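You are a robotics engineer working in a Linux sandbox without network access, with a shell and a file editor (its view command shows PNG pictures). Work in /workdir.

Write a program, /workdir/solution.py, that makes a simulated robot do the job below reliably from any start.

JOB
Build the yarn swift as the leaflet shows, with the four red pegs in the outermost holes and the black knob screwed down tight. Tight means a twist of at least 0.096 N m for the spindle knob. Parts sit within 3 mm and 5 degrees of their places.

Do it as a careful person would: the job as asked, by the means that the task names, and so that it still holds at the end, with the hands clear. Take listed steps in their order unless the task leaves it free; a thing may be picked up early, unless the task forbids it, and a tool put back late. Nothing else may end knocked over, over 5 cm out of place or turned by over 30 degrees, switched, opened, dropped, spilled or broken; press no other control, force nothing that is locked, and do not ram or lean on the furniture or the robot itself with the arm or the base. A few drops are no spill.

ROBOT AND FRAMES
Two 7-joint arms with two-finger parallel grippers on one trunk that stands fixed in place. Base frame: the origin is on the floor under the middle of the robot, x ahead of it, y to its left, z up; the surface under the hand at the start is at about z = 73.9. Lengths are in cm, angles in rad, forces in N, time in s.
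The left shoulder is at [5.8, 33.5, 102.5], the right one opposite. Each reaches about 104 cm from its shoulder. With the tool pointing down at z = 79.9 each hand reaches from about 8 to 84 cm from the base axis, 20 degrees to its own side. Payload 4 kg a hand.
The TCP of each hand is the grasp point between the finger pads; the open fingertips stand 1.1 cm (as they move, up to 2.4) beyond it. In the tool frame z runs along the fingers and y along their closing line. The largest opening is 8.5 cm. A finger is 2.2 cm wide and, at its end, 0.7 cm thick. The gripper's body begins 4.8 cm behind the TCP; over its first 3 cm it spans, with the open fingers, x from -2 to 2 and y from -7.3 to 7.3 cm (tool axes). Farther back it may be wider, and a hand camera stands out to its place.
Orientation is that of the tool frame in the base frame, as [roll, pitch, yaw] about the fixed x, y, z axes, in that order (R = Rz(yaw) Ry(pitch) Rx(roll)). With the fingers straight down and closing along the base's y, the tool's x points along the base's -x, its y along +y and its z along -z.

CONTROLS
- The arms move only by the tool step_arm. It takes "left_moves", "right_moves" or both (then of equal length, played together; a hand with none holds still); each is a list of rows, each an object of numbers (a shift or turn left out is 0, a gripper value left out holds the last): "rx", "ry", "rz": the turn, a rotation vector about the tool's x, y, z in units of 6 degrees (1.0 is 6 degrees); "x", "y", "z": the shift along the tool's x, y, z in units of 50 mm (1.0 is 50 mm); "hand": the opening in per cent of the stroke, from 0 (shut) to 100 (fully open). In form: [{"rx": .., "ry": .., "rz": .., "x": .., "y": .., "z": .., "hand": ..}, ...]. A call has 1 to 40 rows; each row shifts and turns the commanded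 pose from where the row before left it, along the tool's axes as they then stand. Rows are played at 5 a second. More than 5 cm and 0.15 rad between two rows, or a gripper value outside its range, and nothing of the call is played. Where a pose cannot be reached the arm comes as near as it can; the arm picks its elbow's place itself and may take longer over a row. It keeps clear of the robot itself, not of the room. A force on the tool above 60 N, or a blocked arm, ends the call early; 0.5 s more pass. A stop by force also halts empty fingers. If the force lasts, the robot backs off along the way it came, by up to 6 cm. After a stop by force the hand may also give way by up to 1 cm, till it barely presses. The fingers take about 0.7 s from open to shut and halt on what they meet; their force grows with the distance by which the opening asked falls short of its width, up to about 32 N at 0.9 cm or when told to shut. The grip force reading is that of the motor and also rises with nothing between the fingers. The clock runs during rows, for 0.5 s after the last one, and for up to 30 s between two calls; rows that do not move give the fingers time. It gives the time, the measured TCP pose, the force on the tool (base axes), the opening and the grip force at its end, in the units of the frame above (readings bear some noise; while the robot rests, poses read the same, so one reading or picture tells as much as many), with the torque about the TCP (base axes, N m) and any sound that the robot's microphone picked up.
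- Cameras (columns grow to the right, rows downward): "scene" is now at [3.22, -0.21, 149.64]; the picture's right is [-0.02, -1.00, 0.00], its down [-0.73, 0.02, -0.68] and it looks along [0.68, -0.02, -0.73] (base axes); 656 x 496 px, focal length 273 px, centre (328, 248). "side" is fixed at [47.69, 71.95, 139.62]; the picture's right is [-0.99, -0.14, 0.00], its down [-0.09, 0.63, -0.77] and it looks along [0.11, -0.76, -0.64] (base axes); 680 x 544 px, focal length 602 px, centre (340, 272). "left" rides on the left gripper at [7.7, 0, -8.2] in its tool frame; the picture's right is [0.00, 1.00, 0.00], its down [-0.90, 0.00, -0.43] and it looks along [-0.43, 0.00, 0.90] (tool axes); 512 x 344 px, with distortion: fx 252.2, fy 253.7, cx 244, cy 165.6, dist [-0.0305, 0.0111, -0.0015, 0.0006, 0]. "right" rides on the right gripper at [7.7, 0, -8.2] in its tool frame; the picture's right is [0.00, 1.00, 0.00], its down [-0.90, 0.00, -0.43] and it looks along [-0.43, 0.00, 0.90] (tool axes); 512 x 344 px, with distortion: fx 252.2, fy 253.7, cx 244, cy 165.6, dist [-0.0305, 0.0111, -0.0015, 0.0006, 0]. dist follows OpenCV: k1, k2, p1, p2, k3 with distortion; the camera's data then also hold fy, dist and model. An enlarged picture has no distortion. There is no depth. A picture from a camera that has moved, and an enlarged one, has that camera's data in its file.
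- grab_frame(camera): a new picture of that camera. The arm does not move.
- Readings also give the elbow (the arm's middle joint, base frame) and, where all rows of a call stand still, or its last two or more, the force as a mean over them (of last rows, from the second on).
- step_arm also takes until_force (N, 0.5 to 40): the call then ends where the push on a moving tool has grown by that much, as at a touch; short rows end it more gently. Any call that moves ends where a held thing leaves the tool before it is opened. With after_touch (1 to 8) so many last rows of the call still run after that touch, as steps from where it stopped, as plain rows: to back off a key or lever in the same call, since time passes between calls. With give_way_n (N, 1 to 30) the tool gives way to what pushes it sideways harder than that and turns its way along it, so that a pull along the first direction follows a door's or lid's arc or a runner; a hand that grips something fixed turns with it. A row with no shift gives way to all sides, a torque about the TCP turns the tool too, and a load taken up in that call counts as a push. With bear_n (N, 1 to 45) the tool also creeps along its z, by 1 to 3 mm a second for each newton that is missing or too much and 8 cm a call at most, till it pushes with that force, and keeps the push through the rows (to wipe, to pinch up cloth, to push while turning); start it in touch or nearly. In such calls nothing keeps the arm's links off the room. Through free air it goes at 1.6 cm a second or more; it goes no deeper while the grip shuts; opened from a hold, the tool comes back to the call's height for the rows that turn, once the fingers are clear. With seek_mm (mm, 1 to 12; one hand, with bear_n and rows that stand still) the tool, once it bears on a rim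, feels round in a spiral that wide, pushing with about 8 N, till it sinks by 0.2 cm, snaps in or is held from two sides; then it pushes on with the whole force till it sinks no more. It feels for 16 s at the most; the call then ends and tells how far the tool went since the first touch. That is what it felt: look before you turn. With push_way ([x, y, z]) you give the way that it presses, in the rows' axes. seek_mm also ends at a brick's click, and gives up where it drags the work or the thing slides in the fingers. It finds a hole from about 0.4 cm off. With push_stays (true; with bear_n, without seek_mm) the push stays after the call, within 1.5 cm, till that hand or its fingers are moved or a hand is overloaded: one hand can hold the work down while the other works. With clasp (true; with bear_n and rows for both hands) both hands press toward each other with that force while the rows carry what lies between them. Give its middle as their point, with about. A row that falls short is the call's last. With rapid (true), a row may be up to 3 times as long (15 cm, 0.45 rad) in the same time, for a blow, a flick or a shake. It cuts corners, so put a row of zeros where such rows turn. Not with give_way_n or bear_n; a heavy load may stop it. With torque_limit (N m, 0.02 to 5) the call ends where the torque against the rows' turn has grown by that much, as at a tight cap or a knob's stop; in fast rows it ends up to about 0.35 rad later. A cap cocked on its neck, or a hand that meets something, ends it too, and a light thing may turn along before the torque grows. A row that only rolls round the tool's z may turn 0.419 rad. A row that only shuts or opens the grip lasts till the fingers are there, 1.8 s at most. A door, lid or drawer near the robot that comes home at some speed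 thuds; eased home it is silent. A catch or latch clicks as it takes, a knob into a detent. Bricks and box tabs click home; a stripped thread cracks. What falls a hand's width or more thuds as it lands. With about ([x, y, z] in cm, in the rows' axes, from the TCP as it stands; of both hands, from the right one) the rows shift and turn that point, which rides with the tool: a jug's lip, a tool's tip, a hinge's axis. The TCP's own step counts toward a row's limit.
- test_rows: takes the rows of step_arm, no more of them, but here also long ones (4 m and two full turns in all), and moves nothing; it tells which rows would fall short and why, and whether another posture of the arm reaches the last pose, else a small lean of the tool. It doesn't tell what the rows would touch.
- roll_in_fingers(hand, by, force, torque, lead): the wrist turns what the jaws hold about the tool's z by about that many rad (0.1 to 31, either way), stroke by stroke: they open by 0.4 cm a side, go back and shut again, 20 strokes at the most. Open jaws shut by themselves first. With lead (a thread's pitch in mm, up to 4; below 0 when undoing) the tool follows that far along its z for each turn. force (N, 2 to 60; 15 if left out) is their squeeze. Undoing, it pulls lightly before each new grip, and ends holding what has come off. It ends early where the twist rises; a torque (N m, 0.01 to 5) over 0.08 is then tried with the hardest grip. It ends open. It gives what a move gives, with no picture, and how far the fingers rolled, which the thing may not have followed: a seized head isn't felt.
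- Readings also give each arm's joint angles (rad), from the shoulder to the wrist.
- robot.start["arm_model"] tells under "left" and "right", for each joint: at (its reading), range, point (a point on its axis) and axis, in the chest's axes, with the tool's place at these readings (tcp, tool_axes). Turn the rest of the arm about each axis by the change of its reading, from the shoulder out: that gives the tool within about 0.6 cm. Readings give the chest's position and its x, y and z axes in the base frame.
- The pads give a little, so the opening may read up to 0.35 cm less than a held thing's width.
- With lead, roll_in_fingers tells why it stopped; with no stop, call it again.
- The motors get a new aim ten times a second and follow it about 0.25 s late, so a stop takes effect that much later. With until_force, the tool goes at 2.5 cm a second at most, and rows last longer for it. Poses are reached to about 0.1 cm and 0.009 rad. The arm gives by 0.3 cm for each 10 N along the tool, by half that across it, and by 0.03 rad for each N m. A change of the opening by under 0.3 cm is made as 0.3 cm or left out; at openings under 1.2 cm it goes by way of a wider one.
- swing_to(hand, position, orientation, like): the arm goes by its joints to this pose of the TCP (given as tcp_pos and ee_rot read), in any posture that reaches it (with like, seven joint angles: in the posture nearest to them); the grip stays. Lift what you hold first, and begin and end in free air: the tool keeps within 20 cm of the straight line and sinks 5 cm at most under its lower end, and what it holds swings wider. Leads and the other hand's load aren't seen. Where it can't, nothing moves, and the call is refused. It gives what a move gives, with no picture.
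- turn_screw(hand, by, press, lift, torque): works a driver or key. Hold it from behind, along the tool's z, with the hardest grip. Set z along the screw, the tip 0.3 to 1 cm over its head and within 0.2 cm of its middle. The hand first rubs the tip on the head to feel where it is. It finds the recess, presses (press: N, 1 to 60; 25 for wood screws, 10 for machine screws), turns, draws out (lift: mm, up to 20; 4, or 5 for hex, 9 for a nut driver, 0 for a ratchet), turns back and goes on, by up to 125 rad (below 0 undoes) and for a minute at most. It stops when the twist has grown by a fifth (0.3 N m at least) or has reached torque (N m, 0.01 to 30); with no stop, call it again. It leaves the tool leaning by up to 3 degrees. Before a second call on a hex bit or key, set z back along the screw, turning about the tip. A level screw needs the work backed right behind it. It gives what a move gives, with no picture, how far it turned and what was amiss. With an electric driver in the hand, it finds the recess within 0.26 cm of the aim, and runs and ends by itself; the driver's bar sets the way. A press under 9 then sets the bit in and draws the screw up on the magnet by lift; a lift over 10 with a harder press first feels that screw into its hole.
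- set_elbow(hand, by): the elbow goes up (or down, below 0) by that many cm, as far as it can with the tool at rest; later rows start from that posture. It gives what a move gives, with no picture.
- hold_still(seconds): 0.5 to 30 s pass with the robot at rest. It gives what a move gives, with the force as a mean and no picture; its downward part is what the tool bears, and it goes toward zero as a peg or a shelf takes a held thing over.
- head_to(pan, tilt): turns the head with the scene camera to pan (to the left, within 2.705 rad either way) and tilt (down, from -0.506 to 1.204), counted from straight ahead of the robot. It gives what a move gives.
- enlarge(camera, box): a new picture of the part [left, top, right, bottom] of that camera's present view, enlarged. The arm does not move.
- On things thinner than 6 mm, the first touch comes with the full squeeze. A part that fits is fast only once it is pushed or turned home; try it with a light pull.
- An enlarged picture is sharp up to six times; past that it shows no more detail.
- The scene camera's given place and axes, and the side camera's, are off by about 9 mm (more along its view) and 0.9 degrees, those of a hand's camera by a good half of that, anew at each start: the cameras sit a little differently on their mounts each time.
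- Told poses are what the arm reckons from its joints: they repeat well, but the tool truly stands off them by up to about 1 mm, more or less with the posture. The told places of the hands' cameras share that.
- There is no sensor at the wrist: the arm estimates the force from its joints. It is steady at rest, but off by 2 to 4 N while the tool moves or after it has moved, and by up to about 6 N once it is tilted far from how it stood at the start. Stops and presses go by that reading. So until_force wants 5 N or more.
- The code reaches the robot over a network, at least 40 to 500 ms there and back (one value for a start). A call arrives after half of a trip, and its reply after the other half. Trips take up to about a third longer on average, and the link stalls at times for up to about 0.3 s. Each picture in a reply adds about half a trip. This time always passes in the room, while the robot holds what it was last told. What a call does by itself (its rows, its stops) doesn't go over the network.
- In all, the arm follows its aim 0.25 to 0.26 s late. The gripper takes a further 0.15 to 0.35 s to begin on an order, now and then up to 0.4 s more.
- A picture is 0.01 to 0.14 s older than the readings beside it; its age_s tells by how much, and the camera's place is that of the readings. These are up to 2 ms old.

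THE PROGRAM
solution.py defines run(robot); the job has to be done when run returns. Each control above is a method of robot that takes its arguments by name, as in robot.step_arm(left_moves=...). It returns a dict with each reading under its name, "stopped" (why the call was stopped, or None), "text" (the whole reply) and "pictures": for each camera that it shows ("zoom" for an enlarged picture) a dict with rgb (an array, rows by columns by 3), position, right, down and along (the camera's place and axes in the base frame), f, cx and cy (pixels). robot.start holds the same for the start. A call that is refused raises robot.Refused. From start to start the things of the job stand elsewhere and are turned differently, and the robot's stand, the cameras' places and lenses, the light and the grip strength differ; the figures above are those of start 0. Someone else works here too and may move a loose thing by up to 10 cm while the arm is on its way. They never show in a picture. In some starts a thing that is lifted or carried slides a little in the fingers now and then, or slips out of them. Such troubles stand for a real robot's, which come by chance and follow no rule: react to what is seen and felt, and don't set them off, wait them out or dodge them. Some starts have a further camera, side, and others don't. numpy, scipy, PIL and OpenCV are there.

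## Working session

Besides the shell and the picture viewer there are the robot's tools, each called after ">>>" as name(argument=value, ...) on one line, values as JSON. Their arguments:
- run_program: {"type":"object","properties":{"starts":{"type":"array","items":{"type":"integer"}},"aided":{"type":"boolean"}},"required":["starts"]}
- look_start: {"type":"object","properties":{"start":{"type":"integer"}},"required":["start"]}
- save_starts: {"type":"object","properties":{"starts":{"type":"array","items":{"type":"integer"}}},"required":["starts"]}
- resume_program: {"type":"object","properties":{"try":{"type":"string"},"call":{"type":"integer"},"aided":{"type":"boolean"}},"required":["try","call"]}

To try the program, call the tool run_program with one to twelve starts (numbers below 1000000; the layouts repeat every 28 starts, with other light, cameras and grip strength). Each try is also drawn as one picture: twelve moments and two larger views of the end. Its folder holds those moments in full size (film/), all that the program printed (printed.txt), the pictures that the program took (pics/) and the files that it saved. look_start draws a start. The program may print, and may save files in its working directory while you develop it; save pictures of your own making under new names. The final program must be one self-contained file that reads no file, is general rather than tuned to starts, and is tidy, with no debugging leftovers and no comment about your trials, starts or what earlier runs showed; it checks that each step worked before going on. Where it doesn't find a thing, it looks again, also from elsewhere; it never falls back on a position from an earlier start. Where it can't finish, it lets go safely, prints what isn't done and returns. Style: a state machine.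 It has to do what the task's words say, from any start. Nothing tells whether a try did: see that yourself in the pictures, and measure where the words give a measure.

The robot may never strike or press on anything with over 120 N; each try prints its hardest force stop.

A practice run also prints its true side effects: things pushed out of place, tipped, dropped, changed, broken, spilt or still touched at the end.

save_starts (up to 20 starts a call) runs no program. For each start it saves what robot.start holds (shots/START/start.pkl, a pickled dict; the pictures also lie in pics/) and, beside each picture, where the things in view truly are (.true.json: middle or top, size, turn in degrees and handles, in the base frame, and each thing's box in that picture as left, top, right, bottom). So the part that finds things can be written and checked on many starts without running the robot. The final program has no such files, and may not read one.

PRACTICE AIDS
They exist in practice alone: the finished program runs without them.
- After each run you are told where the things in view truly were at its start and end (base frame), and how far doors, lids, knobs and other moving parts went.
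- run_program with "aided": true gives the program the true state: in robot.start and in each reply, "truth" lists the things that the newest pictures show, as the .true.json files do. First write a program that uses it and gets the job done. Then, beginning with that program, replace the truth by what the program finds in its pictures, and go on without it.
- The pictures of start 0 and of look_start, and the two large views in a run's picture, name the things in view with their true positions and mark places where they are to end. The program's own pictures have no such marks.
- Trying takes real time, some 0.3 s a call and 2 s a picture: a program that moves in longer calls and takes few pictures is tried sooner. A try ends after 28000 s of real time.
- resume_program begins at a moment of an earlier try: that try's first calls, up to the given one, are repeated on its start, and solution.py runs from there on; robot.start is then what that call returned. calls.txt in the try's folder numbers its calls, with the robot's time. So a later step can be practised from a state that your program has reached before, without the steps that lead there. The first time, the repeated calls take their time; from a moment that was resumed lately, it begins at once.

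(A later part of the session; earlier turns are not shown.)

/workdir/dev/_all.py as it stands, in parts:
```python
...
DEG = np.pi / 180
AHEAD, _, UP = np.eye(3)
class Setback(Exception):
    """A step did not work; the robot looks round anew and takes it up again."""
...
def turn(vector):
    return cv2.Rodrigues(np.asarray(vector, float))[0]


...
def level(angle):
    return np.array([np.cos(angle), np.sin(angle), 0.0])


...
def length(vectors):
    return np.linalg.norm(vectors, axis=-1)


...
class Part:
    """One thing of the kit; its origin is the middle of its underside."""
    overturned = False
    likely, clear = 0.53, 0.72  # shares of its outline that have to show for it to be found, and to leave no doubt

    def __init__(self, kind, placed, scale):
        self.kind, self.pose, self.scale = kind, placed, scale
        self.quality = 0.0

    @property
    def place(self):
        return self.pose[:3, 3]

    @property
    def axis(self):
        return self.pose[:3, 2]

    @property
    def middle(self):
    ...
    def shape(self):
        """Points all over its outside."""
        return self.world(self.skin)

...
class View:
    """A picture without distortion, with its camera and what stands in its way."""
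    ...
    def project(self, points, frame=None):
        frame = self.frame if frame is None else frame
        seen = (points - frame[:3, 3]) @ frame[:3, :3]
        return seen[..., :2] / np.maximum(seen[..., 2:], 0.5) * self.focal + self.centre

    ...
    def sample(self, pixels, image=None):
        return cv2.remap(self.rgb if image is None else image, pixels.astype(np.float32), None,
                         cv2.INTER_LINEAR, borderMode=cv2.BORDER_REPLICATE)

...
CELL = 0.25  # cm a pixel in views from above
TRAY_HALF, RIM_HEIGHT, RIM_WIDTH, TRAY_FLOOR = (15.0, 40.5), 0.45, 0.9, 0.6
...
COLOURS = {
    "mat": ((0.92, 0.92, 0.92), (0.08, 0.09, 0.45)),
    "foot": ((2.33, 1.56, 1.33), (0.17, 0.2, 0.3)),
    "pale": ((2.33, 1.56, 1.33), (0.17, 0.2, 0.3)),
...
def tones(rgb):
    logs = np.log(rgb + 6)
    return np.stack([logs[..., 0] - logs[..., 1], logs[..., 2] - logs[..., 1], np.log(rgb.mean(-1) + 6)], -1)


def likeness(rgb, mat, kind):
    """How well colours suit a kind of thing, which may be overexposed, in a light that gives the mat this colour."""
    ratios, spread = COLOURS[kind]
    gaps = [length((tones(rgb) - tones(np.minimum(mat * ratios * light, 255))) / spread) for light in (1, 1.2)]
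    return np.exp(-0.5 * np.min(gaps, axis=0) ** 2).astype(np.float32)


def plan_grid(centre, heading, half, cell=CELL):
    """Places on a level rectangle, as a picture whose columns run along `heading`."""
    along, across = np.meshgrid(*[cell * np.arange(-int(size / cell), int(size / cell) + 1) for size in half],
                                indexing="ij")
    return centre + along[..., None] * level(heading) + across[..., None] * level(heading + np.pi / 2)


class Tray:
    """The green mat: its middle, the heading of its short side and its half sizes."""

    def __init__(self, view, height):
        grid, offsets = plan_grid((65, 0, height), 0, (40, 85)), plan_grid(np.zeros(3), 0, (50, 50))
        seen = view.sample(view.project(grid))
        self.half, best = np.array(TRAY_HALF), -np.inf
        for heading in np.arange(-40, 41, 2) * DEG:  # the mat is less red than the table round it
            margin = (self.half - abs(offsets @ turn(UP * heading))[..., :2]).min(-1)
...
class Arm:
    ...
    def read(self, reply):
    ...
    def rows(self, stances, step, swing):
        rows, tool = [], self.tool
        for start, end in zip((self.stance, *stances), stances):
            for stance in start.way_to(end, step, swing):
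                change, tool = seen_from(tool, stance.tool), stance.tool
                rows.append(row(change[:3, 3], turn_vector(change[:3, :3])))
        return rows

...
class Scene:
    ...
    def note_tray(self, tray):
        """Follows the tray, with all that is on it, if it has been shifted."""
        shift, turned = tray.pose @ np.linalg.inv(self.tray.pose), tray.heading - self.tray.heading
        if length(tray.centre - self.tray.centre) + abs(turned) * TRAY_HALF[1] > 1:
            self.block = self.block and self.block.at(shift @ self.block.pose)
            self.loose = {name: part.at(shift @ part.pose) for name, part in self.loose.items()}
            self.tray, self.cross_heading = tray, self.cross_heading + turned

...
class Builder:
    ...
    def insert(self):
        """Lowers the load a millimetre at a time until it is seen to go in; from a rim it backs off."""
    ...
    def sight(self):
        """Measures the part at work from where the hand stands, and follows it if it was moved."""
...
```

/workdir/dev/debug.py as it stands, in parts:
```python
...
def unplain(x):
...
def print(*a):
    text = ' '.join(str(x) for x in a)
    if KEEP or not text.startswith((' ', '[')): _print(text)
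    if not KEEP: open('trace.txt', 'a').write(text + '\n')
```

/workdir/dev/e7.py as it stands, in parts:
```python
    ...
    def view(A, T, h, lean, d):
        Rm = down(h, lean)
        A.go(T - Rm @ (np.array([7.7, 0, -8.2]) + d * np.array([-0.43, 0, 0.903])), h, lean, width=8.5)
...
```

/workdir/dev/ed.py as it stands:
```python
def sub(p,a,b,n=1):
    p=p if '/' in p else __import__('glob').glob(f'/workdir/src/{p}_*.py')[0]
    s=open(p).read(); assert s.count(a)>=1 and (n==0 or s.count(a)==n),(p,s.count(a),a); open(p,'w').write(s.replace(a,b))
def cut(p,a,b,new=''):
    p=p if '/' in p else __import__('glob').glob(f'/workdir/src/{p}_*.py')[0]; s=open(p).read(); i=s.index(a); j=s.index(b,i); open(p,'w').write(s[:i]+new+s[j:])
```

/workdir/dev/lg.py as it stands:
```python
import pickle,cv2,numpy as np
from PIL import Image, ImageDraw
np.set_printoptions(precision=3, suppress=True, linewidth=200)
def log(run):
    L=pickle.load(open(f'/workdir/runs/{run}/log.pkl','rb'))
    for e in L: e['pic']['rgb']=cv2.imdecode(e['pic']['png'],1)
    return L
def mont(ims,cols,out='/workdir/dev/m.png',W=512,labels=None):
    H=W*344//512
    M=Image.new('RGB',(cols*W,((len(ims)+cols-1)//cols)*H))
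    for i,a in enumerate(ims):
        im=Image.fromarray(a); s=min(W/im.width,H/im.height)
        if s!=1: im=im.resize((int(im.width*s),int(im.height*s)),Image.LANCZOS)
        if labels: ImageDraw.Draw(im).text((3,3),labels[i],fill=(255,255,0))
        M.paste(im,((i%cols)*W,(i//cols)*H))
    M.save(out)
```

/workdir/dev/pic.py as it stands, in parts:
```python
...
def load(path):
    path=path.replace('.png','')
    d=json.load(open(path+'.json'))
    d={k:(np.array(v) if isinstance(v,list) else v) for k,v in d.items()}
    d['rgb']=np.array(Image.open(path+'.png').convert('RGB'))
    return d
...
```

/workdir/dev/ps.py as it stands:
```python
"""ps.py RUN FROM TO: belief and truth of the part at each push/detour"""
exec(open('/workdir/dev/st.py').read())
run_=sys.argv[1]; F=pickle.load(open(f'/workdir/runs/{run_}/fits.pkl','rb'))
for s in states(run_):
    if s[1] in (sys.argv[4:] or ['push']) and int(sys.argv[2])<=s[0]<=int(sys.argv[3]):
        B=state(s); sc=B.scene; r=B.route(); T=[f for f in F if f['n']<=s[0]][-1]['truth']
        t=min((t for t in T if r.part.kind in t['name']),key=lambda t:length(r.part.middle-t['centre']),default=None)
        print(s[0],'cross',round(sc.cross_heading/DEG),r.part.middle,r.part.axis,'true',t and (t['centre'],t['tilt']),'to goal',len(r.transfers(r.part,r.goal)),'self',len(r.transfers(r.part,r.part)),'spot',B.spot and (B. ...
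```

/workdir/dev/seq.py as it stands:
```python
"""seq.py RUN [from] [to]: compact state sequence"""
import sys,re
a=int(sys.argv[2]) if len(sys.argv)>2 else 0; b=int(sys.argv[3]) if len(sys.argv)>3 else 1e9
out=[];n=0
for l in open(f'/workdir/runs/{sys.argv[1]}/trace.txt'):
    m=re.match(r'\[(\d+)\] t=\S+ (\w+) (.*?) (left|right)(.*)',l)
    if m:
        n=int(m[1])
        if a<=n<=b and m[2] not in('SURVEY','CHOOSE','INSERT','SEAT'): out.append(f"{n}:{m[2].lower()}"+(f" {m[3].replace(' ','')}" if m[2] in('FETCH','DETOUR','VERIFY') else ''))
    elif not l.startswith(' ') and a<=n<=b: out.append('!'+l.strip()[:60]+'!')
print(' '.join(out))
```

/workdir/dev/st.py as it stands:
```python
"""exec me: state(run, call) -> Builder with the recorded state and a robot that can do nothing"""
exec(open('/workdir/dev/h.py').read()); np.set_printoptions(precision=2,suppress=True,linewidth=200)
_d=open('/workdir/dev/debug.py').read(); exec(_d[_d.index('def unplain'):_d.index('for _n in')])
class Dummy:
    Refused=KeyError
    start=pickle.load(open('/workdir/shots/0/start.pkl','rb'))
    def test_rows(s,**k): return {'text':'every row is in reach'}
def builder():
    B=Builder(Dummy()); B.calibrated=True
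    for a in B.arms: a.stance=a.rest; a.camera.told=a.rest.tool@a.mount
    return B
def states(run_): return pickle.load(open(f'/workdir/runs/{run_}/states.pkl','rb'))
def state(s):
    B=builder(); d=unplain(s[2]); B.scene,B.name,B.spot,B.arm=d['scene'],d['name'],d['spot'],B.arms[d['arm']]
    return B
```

```bash
cd /workdir
cat dev/tt.py; python3 dev/tt.py 041_start182 1155 1168 peg pale dark foot | cut -c1-330; python3 dev/tt.py 041_start181 1745 1770 peg pale | cut -c1-300
```

```text
"""tt.py RUN FROM TO [names]: tcp, force and truth per call"""
import sys,pickle,glob,numpy as np
L=[e for f in sorted(glob.glob(f'/workdir/runs/{sys.argv[1]}/log*.pkl')) for e in pickle.load(open(f,'rb'))]
names=sys.argv[4:] or ['peg','arm']
last=None
for i in range(int(sys.argv[2]),min(len(L),int(sys.argv[3])+1)):
    n,kw,q=L[i]
    side='left' if 'left_moves' in kw or 'left' in (kw.get('hand'),kw.get('camera')) else 'right'
    if n=='test_rows': continue
    print(i,n,side[0],q.get('time_s'),q.get(side+'_tcp_pos'),q.get(side+'_wrist_force'),q.get(side+'_width'),(q.get('stopped') or '')[:60],list(q.get('pictures',{})),[l for l in q['text'].split('\n') if 'heard' in l])
    T=[(t['name'],t['centre'],t['yaw'],t['tilt']) for t in q.get('truth',[]) if any(k in t['name'] for k in names)]
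    if T and T!=last:
        for t in T: print('       ',*t)
        last=T
1159 step_arm l 1459.7 [73.91, 8.04, 85.78] [1.0, -0.7, 0.6] 0.0  [] []
        swift foot [64.4, 6.4, 78.4] -98.0 0
        pale swift arm [64.4, 6.3, 79.6] -146.0 0
        dark swift arm [64.4, 6.3, 79.6] 126.0 0
        red swift peg [67.2, 38.8, 77.1] -83.0 92
        red swift peg [48.5, -4.6, 83.5] 106.0 0
        red swift peg [75.8, -9.2, 83.5] -173.0 0
        red swift peg [53.0, 21.8, 83.5] 107.0 0
1160 step_arm l 1461.2 [73.81, 8.05, 85.74] [-0.2, 0.5, 0.3] 0.0  [] []
1161 step_arm l 1464.5 [73.8, 8.03, 81.68] [0.9, 0.3, 1.5] 0.0  [] []
1162 step_arm l 1473.3 [66.91, 16.27, 81.75] [-0.2, -1.2, 0.2] 0.0  [] ['heard: thud, thud']
        swift foot [64.4, 6.4, 78.4] -98.0 0
        pale swift arm [64.4, 6.5, 79.6] -89.0 0
        dark swift arm [64.4, 6.5, 79.6] -179.0 0
        red swift peg [67.1, 38.8, 77.1] -83.0 92
        red swift peg [156.5, -32.9, 2.1] 128.0 88
        red swift peg [66.4, -2.9, 75.8] -43.0 90
        red swift peg [40.0, -10.4, 75.2] 160.0 90
1163 step_arm l 1477.6 [64.3, 16.68, 81.75] [0.1, 0.4, 1.5] 0.0  [] ['heard: thud']
        swift foot [64.4, 6.4, 78.4] -98.0 0
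        pale swift arm [64.3, 6.5, 79.6] -70.0 0
        dark swift arm [64.3, 6.5, 79.6] -159.0 0
        red swift peg [67.1, 38.8, 77.1] -83.0 92
        red swift peg [162.4, -29.9, 1.2] -56.0 90
        red swift peg [66.4, -2.9, 75.8] -43.0 90
        red swift peg [40.0, -10.4, 75.2] 160.0 90
1164 step_arm l 1479.1 [64.36, 16.7, 85.33] [-0.7, -0.3, -0.5] 0.0  [] []
1165 step_arm l 1480.6 [64.33, 16.67, 88.73] [0.8, -0.5, 0.9] 0.0  [] []
1166 step_arm l 1482.4 [64.31, 16.64, 93.88] [0.6, -0.2, 0.6] 0.0  [] []
1168 step_arm l 1486.7 [29.97, 54.86, 105.27] [-0.4, 0.5, 0.7] 0.0  [] []
1745 enlarge r None None None None  ['zoom'] []
        pale swift arm [66.3, 30.9, 79.2] 146.0 0
        red swift peg [54.7, 14.8, 83.2] 117.0 0
        red swift peg [77.9, 47.0, 83.2] 151.0 0
        red swift peg [76.5, 47.1, 75.3] 3.0 90
        red swift peg [49.8, 41.9, 83.2] 111.0 0
1746 enlarge r None None None None  ['zoom'] []
1747 enlarge r None None None None  ['zoom'] []
1748 enlarge r None None None None  ['zoom'] []
1749 enlarge r None None None None  ['zoom'] []
1750 enlarge r None None None None  ['zoom'] []
1751 enlarge r None None None None  ['zoom'] []
1752 enlarge r None None None None  ['zoom'] []
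1753 enlarge r None None None None  ['zoom'] []
1754 enlarge r None None None None  ['zoom'] []
1755 enlarge r None None None None  ['zoom'] []
1756 enlarge r None None None None  ['zoom'] []
1757 enlarge r None None None None  ['zoom'] []
1758 enlarge r None None None None  ['zoom'] []
1759 enlarge r None None None None  ['zoom'] []
1762 step_arm l 1982.9 [29.96, 54.93, 105.02] [-0.2, -1.5, -0.8] 3.21  [] []
1763 step_arm l 1986.8 [76.24, 46.04, 93.95] [0.1, -0.6, -1.8] 3.21  [] []
1764 step_arm l 1988.2 [76.07, 45.77, 93.98] [0.9, 0.2, -2.0] 3.21  [] []
1765 enlarge l None None None None  ['zoom'] []
1766 enlarge l None None None None  ['zoom'] []
1767 step_arm l 1993.9 [76.01, 45.83, 85.25] [0.9, -1.1, -0.1] 3.21  [] []
1768 step_arm l 1995.4 [75.97, 45.74, 85.26] [-0.3, -2.1, -0.9] 0.0  [] []
        pale swift arm [66.3, 30.9, 79.2] 146.0 0
        red swift peg [55.2, 14.6, 83.6] 119.0 1
        red swift peg [77.7, 47.8, 83.0] 154.0 8
        red swift peg [76.5, 47.1, 75.3] 3.0 90
        red swift peg [49.8, 41.9, 83.2] 111.0 0
1769 hold_still r 1997.5 [29.85, -54.87, 104.92] [0.3, 3.3, 1.2] 8.53  [] []
1770 step_arm l 2000.2 [75.95, 45.83, 85.28] [0.9, -1.1, -1.5] 2.8  [] []
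        pale swift arm [66.3, 30.9, 79.2] 144.0 0
        red swift peg [54.2, 15.3, 83.6] 115.0 1
        red swift peg [78.8, 46.9, 83.0] 152.0 7
        red swift peg [76.5, 47.1, 75.3] 3.0 90
        red swift peg [50.3, 42.6, 83.2] 109.0 0
```

```bash
cd /workdir && awk '/^\[1695\]/,/^\[1768\]/' runs/041_start181/trace.txt | cut -c1-170 | head -40; cat dev/mc.py
```

```text
[1695] t=1925.6 CHOOSE peg 4 left
[1695] t=1925.6 DETOUR peg 4 left
   [1699] #531 sight l peg q0.88 moved [0.07 0.09 0.03] err [ 0.   -0.04  0.09] tilt 89.3/90
[1702] t=1935.4 PUSH peg 4 left
[1741] t=1967.3 SURVEY peg 4 left
   [1746] #532 sighting s pale q0.24 moved [0.13 0.12 0.21] err [-0.86  6.08  0.26] tilt 0.3/0 dyaw 0.2
   [1747] #533 sighting s pale q0.24 moved [0.15 0.1  0.21] err [-0.84  6.06  0.27] tilt 0.5/0 dyaw 0.0
   [1748] #534 sighting s pale q0.85 moved [-1.95  1.07 -0.05] err [ 0.09  0.   -0.  ] tilt 0.1/0 dyaw 0.5
   [1749] #535 sighting s pale q0.19 moved [-0.72  0.18 -0.06] err [-1.71  6.14 -0.01] tilt 0.1/0 dyaw 45.9
   [1750] #536 sighting s pale q0.33 moved [3.78 0.2  0.01] err [  7.39 -52.03   0.06] tilt 1.1/0 dyaw 45.6
   [1751] #537 sighting s pale q0.14 moved [-0.07 -0.04 -0.09] err [-1.06  5.92 -0.04] tilt 0.0/0 dyaw 10.9
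   [1752] #538 sighting s pale q0.16 moved [2.37 0.23 0.04] err [-16.41   9.43   0.09] tilt 0.2/0 dyaw 12.0
   [1753] #539 sighting s dark q0.89 moved [ 0.02 -0.01 -0.1 ] err [ 0.11 -0.   -0.05] tilt 0.2/0 dyaw 0.4
   [1757] #543 confirm s peg q0.59 moved [0.67 0.35 0.15] err [-0.51  6.35  0.24] tilt 90.7/90
   [1759] #545 candidates s peg q0.83 moved [0.52 1.2  0.51] err [ 5.42  3.35 -4.35] tilt 0.0/0
   [1759] #546 candidates s peg q0.84 moved [0.48 1.17 0.49] err [ 4.7   2.9  -3.77] tilt 0.0/0
   [1759] #547 candidates s peg q0.85 moved [0.46 1.16 0.48] err [ 4.23  2.61 -3.38] tilt 0.0/0
   [1759] #548 candidates s peg q0.70 moved [ 0.54  1.14 -0.01] err [-1.75 -1.13  1.53] tilt 0.0/0
   [1759] #549 candidates s peg q0.62 moved [-0.62  0.47 -0.13] err [ 9.75  5.02 -0.72] tilt 91.1/90
   [1759] #550 candidates s peg q0.64 moved [-0.43  0.57 -0.03] err [ 9.26  4.7  -0.02] tilt 90.2/90
   [1759] #551 candidates s peg q0.67 moved [-0.37  0.61 -0.  ] err [8.87 4.46 0.41] tilt 90.0/90
   [1759] #552 candidates s peg q0.62 moved [-0.15  0.76  0.12] err [ 1.64  1.   -1.97] tilt 89.5/0
   [1759] #553 candidates s peg q0.76 moved [-0.36  0.62  0.01] err [10.    5.16 -0.58] tilt 90.1/90
   [1759] #554 candidates s peg q0.81 moved [-0.3   0.65  0.04] err [9.39 4.79 0.05] tilt 90.3/90
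   [1759] #555 candidates s peg q0.85 moved [-0.39  0.6  -0.01] err [8.85 4.45 0.4 ] tilt 90.3/90
[1759] t=1973.2 CHOOSE peg 4 left
[1760] t=1973.2 FETCH peg 4 left
   grasp left [76.08 45.78 85.15] h40 l-22
   [1766] #557 sight l peg q0.28 moved [ 0.85 -0.97  0.26] err [-0.9  -2.1   1.79] tilt 0.0/0
fetch: the peg is not in the hand
[1768] t=1995.4 RECOVER peg 4 left
"""mc.py KIND N: share of dropped parts for which there is a plan"""
exec(open('/workdir/dev/p1.py').read().split("if __name__")[0]); np.set_printoptions(precision=1,suppress=True)
import collections
def wrist(arm,st):
    R=st.tool[:3,:3];v=st.place-31*R[:,2]-arm.shoulder;d=length(v);u=v/d;up=UP-u*u[2];up/=length(up)
    a=(42.1**2-31.45**2+d*d)/2/d;h=np.sqrt(max(0,42.1**2-a*a));ft=((d-a)*u-h*up)/31.45@R
    return d,np.arccos(np.clip(ft[2],-1,1)),np.arctan2(ft[1],ft[0])
def ok(arm,st):
    d,q6,q7=wrist(arm,st); r=st.heading-arm.inward(st.place)
    return d<73 and q6<2.0 and (abs(r)<1.2 or abs(q7)<2.85 and np.sign(q7)==np.sign(r))
CALLS=[0]
def cp(arm,*sts): CALLS[0]+=1; return all(ok(arm,s) for s in sts)
Arm.can_pass=cp
def drop(B,rng):
    S=B.scene;p=S.loose[B.name];g=B.goal()
    low=Obstacles(S.tray,[t for t in S.things(B.name,*S.seated)])
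    while True:
        at=p.place+rng.random()*(g.place-p.place)+rng.normal(size=3)*(6 if p.kind=='peg' else 4)
        A=attitudes(p.kind,0); axes,h=A[1] if p.kind=='peg' else A[rng.choice([0,0,1,-1])]
        at[2]=min(S.tray.floor(at),S.tray.centre[2]); axes=turn(UP*rng.random()*7)@axes
        q=p.at(pose(at+(UP*h-axes[:,2]*p.height/2)*S.scale,axes)); m=S.tray.margin(q.shape)
        if low.beside(q.shape).min()>0 and (m.min()>0 or m.max()<-RIM_WIDTH and rng.random()<0.5) and m.min()>-12: return q
if sys.argv[0].endswith('mc.py'):
  kind=sys.argv[1]; rng=np.random.default_rng(1); T=collections.Counter()
  for it in range(*map(int,sys.argv[2].split(':'))):
    n=it%20; B=world(n); f=f'/workdir/dev/cache/{kind}{n}.pkl'
    if not os.path.exists(f): dry(B,None,kind); pickle.dump((B.scene,B.name),open(f,'wb'))
    B.scene,B.name=pickle.load(open(f,'rb')); S=B.scene; B.spot=None; rng=np.random.default_rng(it)
    if kind=='peg':
        for k in range(rng.integers(4)): S.forget(B.name); S.seated.append(B.name); B.choose()
    S.loose[B.name]=q=drop(B,rng); out=[]; t0=time.time(); CALLS[0]=0
    try:
        for _ in range(10):
            st=B.choose()
            if st is State.END or not B.name.startswith(kind) or st is State.TIGHTEN: break
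            if st.name=='PUSH': P=B.route().push(len(out))[0]; out.append('turn' if P.name=='pale' else 'push'); B.scene=S=P.scenes[-1]; continue
            if B.spot: S.loose[B.name]=B.spot; out.append('stop')
            else: S.forget(B.name); S.seated.append(B.name)
        else: out.append('LOOP')
    except Setback as x: out.append('FAIL'+'')
    T[' '.join(out)]+=1
    if 'v' in sys.argv or out and out[-1][0] in 'FL':
        d=q.middle-S.loose['foot'].place
        print(it,n,out,'at',q.middle[:2],'hub',(d@turn(UP*S.cross_heading))[:2],'axis',(q.axis@turn(UP*S.cross_heading)),'margin %.1f'%S.tray.margin(q.shape).min(),'%.1fs'%(time.time()-t0),CALLS,flush=True)
  print(T)
```

```bash
cd /workdir && cat dev/c2.py | head -40; cat dev/h.py | head -50
```

```text
"""c2.py RUN [calls]: replays the head's part of recorded surveys with the present source"""
import sys; A=sys.argv[1:]; sys.argv=['x']
exec(open('/workdir/dev/st.py').read())
import functools
@functools.lru_cache(3)
def chunk(run_,k): return pickle.load(open(f'/workdir/runs/{run_}/log{k:02d}.pkl','rb'))
def entry(run_,n): return chunk(run_,n//150)[n%150]
class Replay:
    def __init__(s,run_,a,b):
        s.E=[]
        for n in range(a,b):
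            try: e=entry(run_,n)
            except Exception: break
            if e[0]=='enlarge' and e[1]['camera']=='scene': s.E.append(e)
    def enlarge(s,camera,box):
        def score(e):
            b=e[1]['box']; i=max(0,min(b[2],box[2])-max(b[0],box[0]))*max(0,min(b[3],box[3])-max(b[1],box[1])); a=(box[2]-box[0])*(box[3]-box[1]); c=(b[2]-b[0])*(b[3]-b[1])
            return (i/a)**3*i/c
        e=max(s.E,key=score); s.score=score(e); s.truth=e[2].get('truth',[])
        p=e[2]['pictures']['zoom']; return {'pictures':{'zoom':{**p,'rgb':cv2.imdecode(p['png'],1)}}}
def te(r,truth):
    ts=[t for t in truth if r.kind in t['name']]
    if not ts: return None
    t=min(ts,key=lambda t:length(r.middle-t['centre'])); return r.middle-t['centre'],t['tilt'],round(np.degrees(np.arccos(min(1,r.axis[2]))),1)
if __name__=='__main__':
  ims=[];lb=[]
  for run_ in [a for a in A if 'start' in a]:
    S=states(run_); want=[int(a) for a in A if a.isdigit()]
    for s,nx in zip(S,S[1:]+[(S[-1][0]+60,)]):
        if s[1]!='survey' or want and s[0] not in want: continue
        B=state(s); d=unplain(s[2]); B.head.error=d['head']; R=B.head.robot=Replay(run_,s[0],nx[0]+1)
        if not R.E: continue
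        whole=B.head.look(); T=R.truth
        try: t=Tray(whole,B.scene.tray.centre[2]); out=f'tray {length(t.centre-B.scene.tray.centre):.2f} {(t.heading-B.scene.tray.heading)*40:.2f}'
        except Setback as x: out=str(x)
        first=[x for x in S if x[1]=='choose'][0]; S0=state(first).scene; S0.note_block(); B.scene.block=S0.block
        if 'tray' not in A:
          if out.startswith('tray'): B.scene.note_tray(t)
          if 'pale' in B.scene.seated and 'foot' in B.scene.loose:
            try: B.find_cross(whole); out+=f" cross {te(B.scene.part('pale'),T)}"
import sys,glob,os,pickle,time,json; sys.path.insert(0,'/workdir/dev')
from lg import *
src=''.join(open(f).read() for f in sorted(glob.glob('/workdir/src/[a-y]_*.py')))
open('/workdir/dev/_all.py','w').write(src)
exec(compile(src,'/workdir/dev/_all.py','exec'))
def tr(e,k): return [t for t in e['truth'] if k in t['name']]
def tscale(L):
    return [t for e in L for t in e['truth'] if 'arm' in t['name']][0]['size'][0]/42
def tpart(t,k,s):
    c=np.array(t['centre']); c[2]-=t['size'][2]/2
    return new_part(k,pose(c,turn(UP*t['yaw']*DEG)),s)
def draw(view,parts,hidden_by=(),g=0.8,k=1):
    im=(255*(np.clip(view.rgb,0,255)/255)**g).astype(np.uint8)
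    if k!=1: im=cv2.resize(im,None,fx=k,fy=k)
    for p in parts:
        E=Edges(p,view,hidden_by)
        if not len(E.points): continue
        E.match(0.06); ok=E.found&(abs(E.errors(p))<2)
        for (u,v),o in zip((E.pixels+.5)*k-.5,ok): cv2.circle(im,(int(round(u*16)),int(round(v*16))),12,(0,255,0) if o else (255,0,255),-1,cv2.LINE_AA,4)
    return im
RUNS=sorted([r.split('/')[-1] for r in glob.glob('/workdir/runs/01[02]_*')], key=lambda s:int(s.split('start')[1]))
def shot_truth(s):
    T={}
    for f in glob.glob(f'/workdir/shots/{s}/pics/*.true.json'):
        for t in json.load(open(f))['things']: T[t['name'],tuple(t['centre'])]=t
    return dict(truth=list(T.values()))
import types
def fit_case(c):
    vs=[]
    for pic,name,err,fing in c['views']:
        vs.append(View({**pic,'rgb':cv2.imdecode(pic['png'],1)},types.SimpleNamespace(name=name,error=err,hidden_by=[Fingers(*a) for a in fing])))
    return new_part(*c['part']),vs,[new_part(*h) for h in c['hid']]
def terr(r,c):
    ts=[t for t in c['truth'] if r.kind in t['name']]
    return min((r.middle-t['centre'] for t in ts),key=length) if ts else np.full(3,np.nan)
def cases(*runs): return [dict(c,run=r,id=i) for r in runs for i,c in enumerate(pickle.load(open(f'/workdir/dev/fits_{r}.pkl','rb')))]
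```

```bash
cd /workdir && cat > dev/trays.py <<'E'
"""trays.py collect RUNGLOBS | test: whole head views of surveys, and the tray fitted in them"""
import sys; A=sys.argv[1:]; sys.argv=['x']
exec(open('/workdir/dev/st.py').read())
if A[0]=='collect':
    out=[]
    for d in [d for a in A[1:] for d in sorted(glob.glob(f'/workdir/runs/{a}'))]:
        run_=d.split('/')[-1]; S=[s for s in states(run_) if s[1]=='survey']; T0=None
        for k,f in enumerate(sorted(glob.glob(d+'/log??.pkl'))):
            for i,(name,kw,q) in enumerate(pickle.load(open(f,'rb'))):
                T0=T0 or [t for t in q.get('truth',[]) if 'foot' in t['name']]
                if name=='enlarge' and kw['camera']=='scene' and kw['box'][2]-kw['box'][0]>600 and k*150+i>S[0][0]:
                    dd=unplain(S[0][2]); f0=T0[0]; h=(f0['yaw']+90)*DEG
                    out.append(dict(run=run_,n=k*150+i,pic=q['pictures']['zoom'],err=dd['head'],z=dd['scene'].tray.centre[2],c=np.array(f0['centre'])-6*level(h),h=h,s=f0['size'][0]/14.3))
    pickle.dump(out,open('/workdir/dev/cache/trays.pkl','wb')); print(len(out))
else:
    C=pickle.load(open('/workdir/dev/cache/trays.pkl','rb')); E=[]
    for i,c in enumerate(C):
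        if len(A)>1 and i%2!=int(A[1]): continue
        v=View({**c['pic'],'rgb':cv2.imdecode(c['pic']['png'],1)},types.SimpleNamespace(name='scene',error=c['err'],hidden_by=[]))
        try: t=Tray(v,c['z'])
        except Setback as x: print(i,c['run'],c['n'],x); continue
        e=((t.centre-c['c'])@turn(UP*c['h']))[:2]; E.append([*e,(t.heading-c['h'])*40,*(t.half/c['s'])])
        if length(e)+abs(E[-1][2])>0.9: print(i,c['run'],c['n'],np.array(E[-1]))
    print(len(E),np.median(E,0),np.percentile(E,2,axis=0),np.percentile(E,98,axis=0))
E
python3 dev/trays.py collect '041_*' '040_*' && (timeout 550 python3 dev/trays.py test 0 > /tmp/a0 & timeout 550 python3 dev/trays.py test 1 > /tmp/a1; wait; cat /tmp/a0 /tmp/a1)
```

```text
450
78 041_start177 161 [ 0.56  0.06 -0.57 14.71 40.22]
80 041_start177 269 [ 0.48  0.15 -0.42 14.74 40.25]
86 041_start177 594 [ 0.47  0.17 -0.47 14.7  40.21]
88 041_start177 784 [ 0.48  0.13 -0.47 14.7  40.16]
90 041_start177 896 [ 0.47  0.14 -0.45 14.69 40.17]
92 041_start177 1007 [ 0.48  0.16 -0.47 14.72 40.21]
94 041_start177 1118 [ 0.49  0.17 -0.46 14.72 40.21]
96 041_start177 1229 [ 0.47  0.14 -0.46 14.7  40.22]
98 041_start177 1340 [ 0.47  0.16 -0.47 14.69 40.21]
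100 041_start177 1452 [ 0.46  0.15 -0.45 14.69 40.23]
102 041_start177 1570 [ 0.49  0.16 -0.47 14.71 40.21]
104 041_start177 1683 [ 0.49  0.14 -0.47 14.71 40.19]
106 041_start177 1795 [ 0.48  0.17 -0.46 14.71 40.21]
108 041_start177 1906 [ 0.47  0.17 -0.46 14.7  40.21]
110 041_start177 2015 [ 0.49  0.17 -0.47 14.71 40.21]
112 041_start177 2125 [ 0.47  0.16 -0.44 14.72 40.23]
114 041_start177 2233 [ 0.48  0.18 -0.46 14.71 40.21]
116 041_start177 2342 [ 0.49  0.15 -0.46 14.72 40.23]
118 041_start178 91 [ 0.45  0.24 -0.41 14.73 40.11]
120 041_start178 189 [ 0.45  0.25 -0.4  14.74 40.11]
162 041_start181 954 [ 0.46  0.12 -0.63 15.09 40.15]
164 041_start181 1071 [ 0.46 -6.1  -0.77 15.07 34.24]
166 041_start181 1198 [ 0.23 -6.05 -0.48 15.08 34.19]
174 041_start181 1676 [ 0.23 -6.03 -0.48 15.08 34.21]
390 040_start37 296 [ 0.61  0.1  -0.3  16.39 41.27]
422 040_start67 269 the tray is not seen whole
424 040_start67 366 the tray is not seen whole
426 040_start67 566 the tray is not seen whole
428 040_start67 766 the tray is not seen whole
442 040_start99 197 the tray is not seen whole
444 040_start99 336 the tray is not seen whole
446 040_start99 460 the tray is not seen whole
448 040_start99 735 the tray is not seen whole
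217 [ 0.32  0.13 -0.14 14.74 40.09] [-0.01 -0.1  -0.48 14.45 39.87] [ 0.49  0.32  0.36 15.97 41.01]
77 041_start177 91 [ 0.59  0.12 -0.57 14.74 40.16]
79 041_start177 191 [ 0.52  0.13 -0.5  14.76 40.27]
81 041_start177 297 [ 0.5   0.15 -0.44 14.74 40.24]
83 041_start177 398 [ 0.48  0.12 -0.47 14.69 40.16]
85 041_start177 497 [ 0.47  0.14 -0.47 14.68 40.22]
87 041_start177 685 [ 0.49  0.14 -0.48 14.71 40.22]
89 041_start177 840 [ 0.47  0.14 -0.46 14.7  40.22]
91 041_start177 951 [ 0.47  0.16 -0.47 14.72 40.21]
93 041_start177 1063 [ 0.48  0.16 -0.47 14.73 40.21]
95 041_start177 1174 [ 0.48  0.17 -0.46 14.71 40.21]
97 041_start177 1284 [ 0.47  0.17 -0.47 14.69 40.21]
99 041_start177 1396 [ 0.47  0.16 -0.44 14.7  40.21]
101 041_start177 1514 [ 0.47  0.17 -0.46 14.7  40.21]
103 041_start177 1626 [ 0.45  0.17 -0.43 14.7  40.21]
105 041_start177 1739 [ 0.49  0.18 -0.47 14.71 40.2 ]
107 041_start177 1851 [ 0.49  0.14 -0.47 14.71 40.24]
109 041_start177 1961 [ 0.48  0.18 -0.45 14.72 40.22]
111 041_start177 2070 [ 0.47  0.17 -0.46 14.68 40.19]
113 041_start177 2179 [ 0.47  0.17 -0.46 14.7  40.2 ]
115 041_start177 2288 [ 0.48  0.13 -0.46 14.69 40.16]
119 041_start178 117 [ 0.46  0.24 -0.4  14.75 40.11]
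163 041_start181 1010 [ 0.44 -1.25 -0.64 15.09 38.85]
167 041_start181 1268 [ 0.45 -0.74 -0.63 15.09 39.34]
169 041_start181 1389 [ 0.32 -0.83 -0.48 15.1  39.2 ]
421 040_start67 199 [ 1.47 -0.06  0.03 16.9  40.73]
423 040_start67 338 the tray is not seen whole
425 040_start67 461 the tray is not seen whole
427 040_start67 664 the tray is not seen whole
443 040_start99 268 the tray is not seen whole
445 040_start99 364 the tray is not seen whole
447 040_start99 639 the tray is not seen whole
449 040_start99 842 the tray is not seen whole
218 [ 0.3   0.13 -0.14 14.74 40.08] [-0.02 -0.23 -0.48 14.44 39.87] [ 0.52  0.32  0.38 16.04 40.85]
```

```bash
cd /workdir && cat > dev/_t.py <<'E'
import sys; A=sys.argv[1:]; sys.argv=['x']
exec(open('/workdir/dev/st.py').read())
C=pickle.load(open('/workdir/dev/cache/trays.pkl','rb')); rows=[]
for i in map(int,A):
    c=C[i]; v=View({**c['pic'],'rgb':cv2.imdecode(c['pic']['png'],1)},types.SimpleNamespace(name='scene',error=c['err'],hidden_by=[]))
    c0=c['c'].copy(); c0[2]=c['z']; g=plan_grid(c0,c['h'],(26,55),0.25); s=v.sample(v.project(g))
    m=np.median(s[50:-50,70:-70].reshape(-1,3),0); print(i,m,tones(m),'table',np.median(s[-20:].reshape(-1,3),0),tones(np.median(s[-20:].reshape(-1,3),0)))
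    l=likeness(s,m,'mat')
    rows.append(np.hstack([s,np.dstack([l*255]*3)])[::-1,::-1])
cv2.imwrite('/workdir/dev/m.png',np.vstack(rows)[...,::-1].clip(0,255).astype(np.uint8))
E
python3 dev/_t.py 164 422 442 390
```

```text
164 [119.15 118.92  95.22] [ 0.   -0.21  4.76] table [154.65 110.15  53.76] [ 0.32 -0.66  4.72]
422 [160.   155.27 125.98] [ 0.03 -0.2   5.03] table [225.13 129.63  91.95] [ 0.53 -0.33  5.04]
442 [150.52 160.18 130.4 ] [-0.06 -0.2   5.03] table [241.26 173.93 123.9 ] [ 0.32 -0.33  5.22]
390 [172.58 169.73 126.48] [ 0.02 -0.28  5.09] table [226.68 170.61  92.55] [ 0.28 -0.58  5.13]
```

View /workdir/dev/m.png

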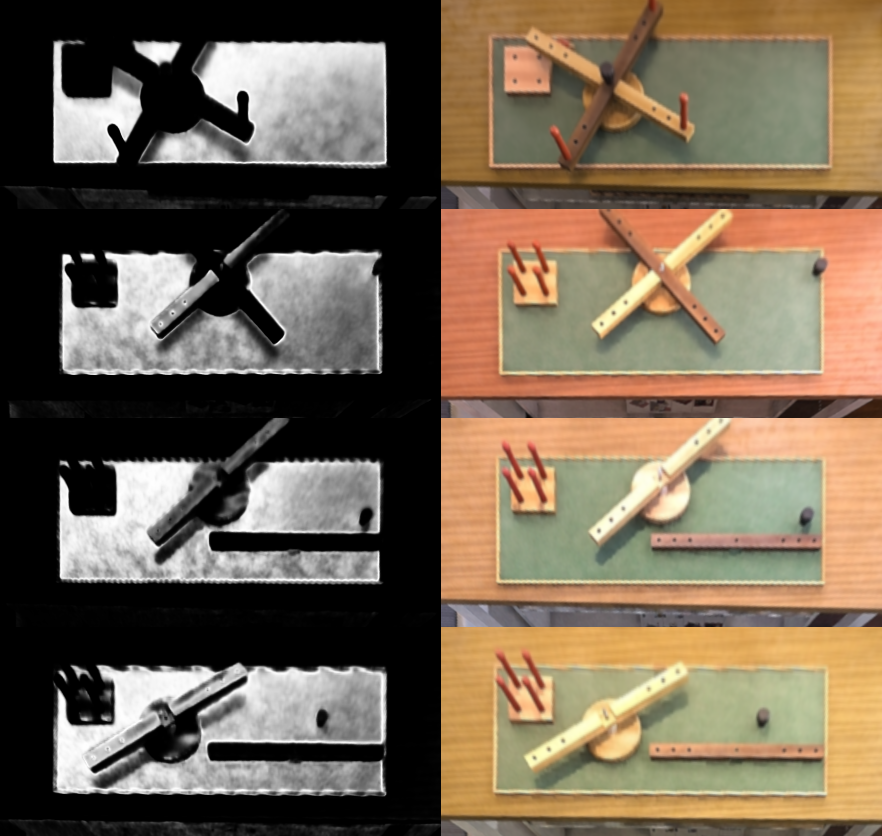

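```bash
cd /workdir && python3 - <<'E'
import sys; sys.path.insert(0,'dev')
from ed import *
cut('e','class Tray:','''    @property
    def pose(self):''','''def best_run(weights):
    """The run of cells over the middle whose weights add up to the most."""
    sums, middle = np.cumsum(np.r_[0, weights]), len(weights) // 2
    return slice(sums[:middle].argmin(), middle + sums[middle:].argmax())


class Tray:
    """The green mat: its middle, the heading of its short side and its half sizes."""

    def __init__(self, view, height):
        grid, offsets = plan_grid((65, 0, height), 0, (40, 85), 0.5), plan_grid(np.zeros(3), 0, (50, 50), 0.5)
        seen = view.sample(view.project(grid))
        self.half, best = np.array(TRAY_HALF), -np.inf
        for heading in np.arange(-40, 41, 2) * DEG:  # the mat is less red than the table round it
            margin = (self.half - abs(offsets @ turn(UP * heading))[..., :2]).min(-1)
            inner, outer = margin > 0, (margin < 0) & (margin > -5)
            contrast = cv2.filter2D(tones(seen)[..., 0], -1, outer / outer.sum() - inner / inner.sum())
            if contrast.max() > best:
                best, self.centre, self.heading = contrast.max(), grid.reshape(-1, 3)[contrast.argmax()], heading
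        self.fit_sides(view, likeness(view.rgb, np.median(seen[self.margin(grid) > 0], axis=0), "mat"))
        if max(abs(self.half / TRAY_HALF - 1)) > 0.15:
            raise Setback("the tray is not seen whole")

    def fit_sides(self, view, greenness):
        """Becomes the rectangle near by that takes in the most of the mat's colour and the least else."""
        centre, best = self.centre, 0
        for heading in self.heading + np.arange(-5, 5.1, 0.2) * DEG:
            grid = plan_grid(centre, heading, np.add(TRAY_HALF, (5, 22)))
            green = (view.sample(view.project(grid), greenness) > 0.2) - 0.35
            columns = best_run(green[20:-20].sum(0))
            rows = best_run(green[:, columns].sum(1))
            if green[rows, columns].sum() > best:
                best, inside = green[rows, columns].sum(), grid[rows, columns]
                self.centre, self.heading, self.half = inside.mean((0, 1)), heading, np.r_[inside.shape[:2]] * CELL / 2

''')
sub('h','''        if length(tray.centre - self.tray.centre) + abs(turned) * TRAY_HALF[1] > 1:
''','''        seen_whole = length(tray.half - self.tray.half) < 0.7
        if seen_whole and length(tray.centre - self.tray.centre) + abs(turned) * TRAY_HALF[1] > 1:
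''')
E
sed -i 's/>0.9: print/>1.2 or abs(E[-1][3]-14.75)>0.7 or abs(E[-1][4]-40.1)>0.9: print/' dev/trays.py; (timeout 550 python3 dev/trays.py test 0 > /tmp/a0 & timeout 550 python3 dev/trays.py test 1 > /tmp/a1; wait; cat /tmp/a0 /tmp/a1 | tail -40)
```

```text
386 040_start37 87 [ 0.22  0.09 -0.56 15.89 41.21]
388 040_start37 188 [ 0.22  0.09 -0.42 15.89 41.21]
390 040_start37 296 [ 0.23  0.12 -0.14 16.14 41.46]
392 040_start37 441 [ 0.19 -0.13 -0.14 15.89 40.96]
394 040_start37 568 [ 0.19 -0.13 -0.14 15.89 40.96]
396 040_start37 761 [ 0.22 -0.13 -0.28 15.89 40.96]
398 040_start60 56 [ 0.46  0.26 -0.7  14.83 40.19]
400 040_start60 164 [ 0.46  0.26 -0.7  14.83 40.19]
420 040_start67 127 [ 0.19 -0.35 -0.14 15.59 40.69]
422 040_start67 269 [-0.06 -0.1   0.28 15.59 40.95]
424 040_start67 366 [-0.06 -0.1   0.28 15.59 40.95]
426 040_start67 566 [-0.06 -0.1   0.28 15.59 40.95]
428 040_start67 766 [-0.06 -0.1   0.14 15.59 40.95]
440 040_start99 53 [ 0.55  0.18 -0.7  15.48 40.66]
442 040_start99 197 [ 0.31  0.17 -0.28 15.74 40.53]
444 040_start99 336 [ 0.18  0.17 -0.14 15.61 40.53]
446 040_start99 460 [ 0.18  0.05  0.   15.61 40.66]
448 040_start99 735 [ 0.18  0.17 -0.14 15.61 40.53]
222 [ 0.29  0.13 -0.14 14.81 40.22] [ 0.02 -0.11 -0.5  14.65 39.98] [ 0.5   0.38  0.28 15.89 40.96]
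277 041_start185 92 the tray is not seen whole
279 041_start185 196 the tray is not seen whole
329 040_start119 56 the tray is not seen whole
385 040_start37 53 [ 0.22  0.09 -0.56 15.89 41.21]
387 040_start37 160 [ 0.22  0.09 -0.56 15.89 41.21]
389 040_start37 221 [ 0.22  0.09 -0.56 15.89 41.21]
391 040_start37 371 [ 0.19 -0.13 -0.14 15.89 40.96]
393 040_start37 467 [ 0.19 -0.13 -0.14 15.89 40.96]
395 040_start37 663 [ 0.1  -0.26 -0.42 15.76 40.84]
397 040_start37 905 [ 0.1  -0.13 -0.14 15.76 40.96]
419 040_start67 56 [ 0.19 -0.35 -0.14 15.59 40.69]
421 040_start67 199 [-0.06 -0.22  0.28 15.59 40.82]
423 040_start67 338 [-0.06 -0.22  0.14 15.59 40.82]
425 040_start67 461 [-0.06 -0.1   0.28 15.59 40.95]
427 040_start67 664 [-0.06 -0.1   0.28 15.59 40.95]
441 040_start99 125 [ 0.55  0.18 -0.7  15.48 40.66]
443 040_start99 268 [ 0.18  0.18  0.   15.61 40.53]
445 040_start99 364 [ 0.18  0.05  0.   15.61 40.66]
447 040_start99 639 [ 0.18  0.17 -0.14 15.61 40.53]
449 040_start99 842 [ 0.17  0.19 -0.14 15.61 40.66]
222 [ 0.29  0.13 -0.14 14.81 40.22] [ 0.01 -0.15 -0.5  14.65 39.98] [ 0.5   0.38  0.28 15.84 40.96]
```

```bash
cd /workdir && grep -h "not seen" /tmp/a0 /tmp/a1; python3 dev/_t.py 277 329
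```

```text
276 041_start185 53 the tray is not seen whole
278 041_start185 168 the tray is not seen whole
330 040_start119 132 the tray is not seen whole
277 041_start185 92 the tray is not seen whole
279 041_start185 196 the tray is not seen whole
329 040_start119 56 the tray is not seen whole
277 [103.25 103.61  84.36] [-0.   -0.19  4.64] table [200.2  130.53  75.21] [ 0.41 -0.52  4.95]
329 [101.18 107.25  80.13] [-0.06 -0.27  4.63] table [175.63 134.36  43.26] [ 0.26 -1.05  4.82]
```

View /workdir/dev/m.png

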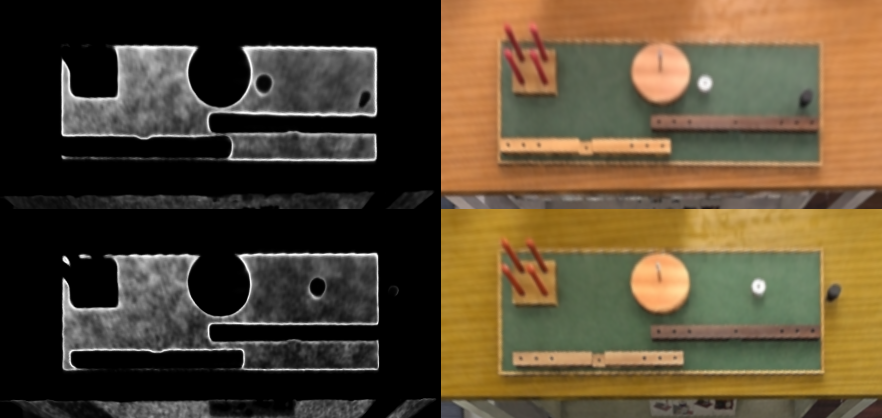

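```bash
cd /workdir && python3 - <<'E'
import sys; sys.path.insert(0,'dev')
from ed import *
sub('e','''    "mat": ((0.92, 0.92, 0.92), (0.08, 0.09, 0.45)),
''','')
sub('e','''        seen = view.sample(view.project(grid))
        self.half, best = np.array(TRAY_HALF), -np.inf
''','''        redness = np.maximum(tones(view.rgb)[..., 0], (view.rgb[..., 0] - 215) / 100)  # wood may be overexposed
        seen, self.half, best = view.sample(view.project(grid), redness), np.array(TRAY_HALF), -np.inf
''')
sub('e','cv2.filter2D(tones(seen)[..., 0], -1,','cv2.filter2D(seen, -1,')
sub('e','''        self.fit_sides(view, likeness(view.rgb, np.median(seen[self.margin(grid) > 0], axis=0), "mat"))
''','''        self.fit_sides(view, np.percentile(seen[self.margin(grid) > 0], 35) + 0.14 - redness)
''')
sub('e','''np.add(TRAY_HALF, (5, 22)))
            green = (view.sample(view.project(grid), greenness) > 0.2) - 0.35
            columns = best_run(green[20:-20].sum(0))''','''np.add(TRAY_HALF, (3, 22)))
            green = (view.sample(view.project(grid), greenness) > 0) - 0.3
            columns = best_run(green[12:-12].sum(0))''')
E
grep -n '"mat"' src/*; grep -n "def sample" -A8 src/a_geom.py; (timeout 550 python3 dev/trays.py test 0 > /tmp/a0 & timeout 550 python3 dev/trays.py test 1 > /tmp/a1; wait; cat /tmp/a0 /tmp/a1 | tail -40)
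```

```text
378 040_start159 312 [ 0.5  -2.23  0.14 14.96 38.18]
380 040_start159 407 [ 0.42 -2.48  0.14 14.96 37.94]
382 040_start159 652 [ 0.51 -2.15  0.14 14.96 38.18]
384 040_start159 850 [ 0.42 -2.15  0.28 14.96 38.18]
386 040_start37 87 [ 0.32  0.08 -0.56 15.76 40.72]
388 040_start37 188 [ 0.32  0.08 -0.56 15.76 40.72]
390 040_start37 296 [ 0.22  0.09 -0.28 15.89 40.72]
392 040_start37 441 [ 0.07 -0.04 -0.42 15.76 40.59]
394 040_start37 568 [ 0.07 -0.04 -0.28 15.76 40.59]
396 040_start37 761 [ 0.1  -0.04 -0.28 15.76 40.59]
225 [ 0.24  0.13 -0.14 14.61 40.06] [ 0.11 -0.11 -0.42 14.33 39.81] [ 0.54  0.38  0.28 15.76 40.59]
265 041_start184 1878 the tray is not seen whole
383 040_start159 749 [ 0.51 -2.15  0.14 14.96 38.18]
385 040_start37 53 [ 0.32  0.08 -0.56 15.76 40.72]
387 040_start37 160 [ 0.32  0.08 -0.56 15.76 40.72]
389 040_start37 221 [ 0.32  0.08 -0.56 15.76 40.72]
391 040_start37 371 [ 0.07 -0.04 -0.42 15.76 40.59]
393 040_start37 467 [ 0.07 -0.04 -0.42 15.76 40.59]
395 040_start37 663 [ 0.1  -0.04 -0.14 15.76 40.59]
397 040_start37 905 [ 0.1  -0.04 -0.14 15.76 40.59]
224 [ 0.24  0.13 -0.14 14.58 40.06] [ 0.1  -0.11 -0.42 14.33 39.86] [ 0.5   0.38  0.28 15.76 40.59]
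```

```bash
cd /workdir && cat > dev/_t.py <<'E'
import sys; A=sys.argv[1:]; sys.argv=['x']
exec(open('/workdir/dev/st.py').read())
C=pickle.load(open('/workdir/dev/cache/trays.pkl','rb')); rows=[]
_fs=Tray.fit_sides
def fs(self,view,g):
    global G; G=g; print('coarse',((self.centre-c['c'])@turn(UP*c['h']))[:2],(self.heading-c['h'])/DEG); _fs(self,view,g); print(self.half)
Tray.fit_sides=fs
for i in map(int,A):
    c=C[i]; v=View({**c['pic'],'rgb':cv2.imdecode(c['pic']['png'],1)},types.SimpleNamespace(name='scene',error=c['err'],hidden_by=[]))
    c0=c['c'].copy(); c0[2]=c['z']; g=plan_grid(c0,c['h'],(22,55),0.25); s=v.sample(v.project(g))
    try: Tray(v,c['z'])
    except Setback: pass
    print(s[22:34,300].round().astype(int).tolist())
    rows.append(np.hstack([s,np.dstack([128+v.sample(v.project(g),G)*600]*3)])[::-1,::-1])
cv2.imwrite('/workdir/dev/m.png',np.vstack(rows)[...,::-1].clip(0,255).astype(np.uint8))
E
python3 dev/_t.py 265 380 385
```

```text
coarse [-6.22 -1.18] 11.000000000000002
[16.  47.5]
[[142, 115, 77], [166, 140, 101], [204, 178, 136], [221, 197, 154], [197, 181, 141], [160, 155, 119], [130, 136, 105], [115, 130, 101], [111, 131, 103], [111, 132, 104], [111, 132, 104], [111, 133, 104]]
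coarse [  0.75 -26.1 ] 0.9999999999999998
[15.38 39.  ]
[[116, 99, 47], [106, 92, 48], [139, 130, 86], [190, 184, 133], [216, 213, 159], [209, 211, 157], [172, 182, 133], [139, 158, 115], [125, 150, 112], [119, 148, 113], [118, 148, 116], [119, 150, 118]]
coarse [ 0.07 -0.29] 0.0
[15.88 41.  ]
[[163, 123, 78], [156, 118, 78], [134, 99, 65], [132, 102, 72], [158, 135, 103], [206, 184, 143], [213, 190, 147], [193, 171, 129], [150, 134, 97], [125, 118, 84], [114, 110, 79], [110, 105, 75]]
```

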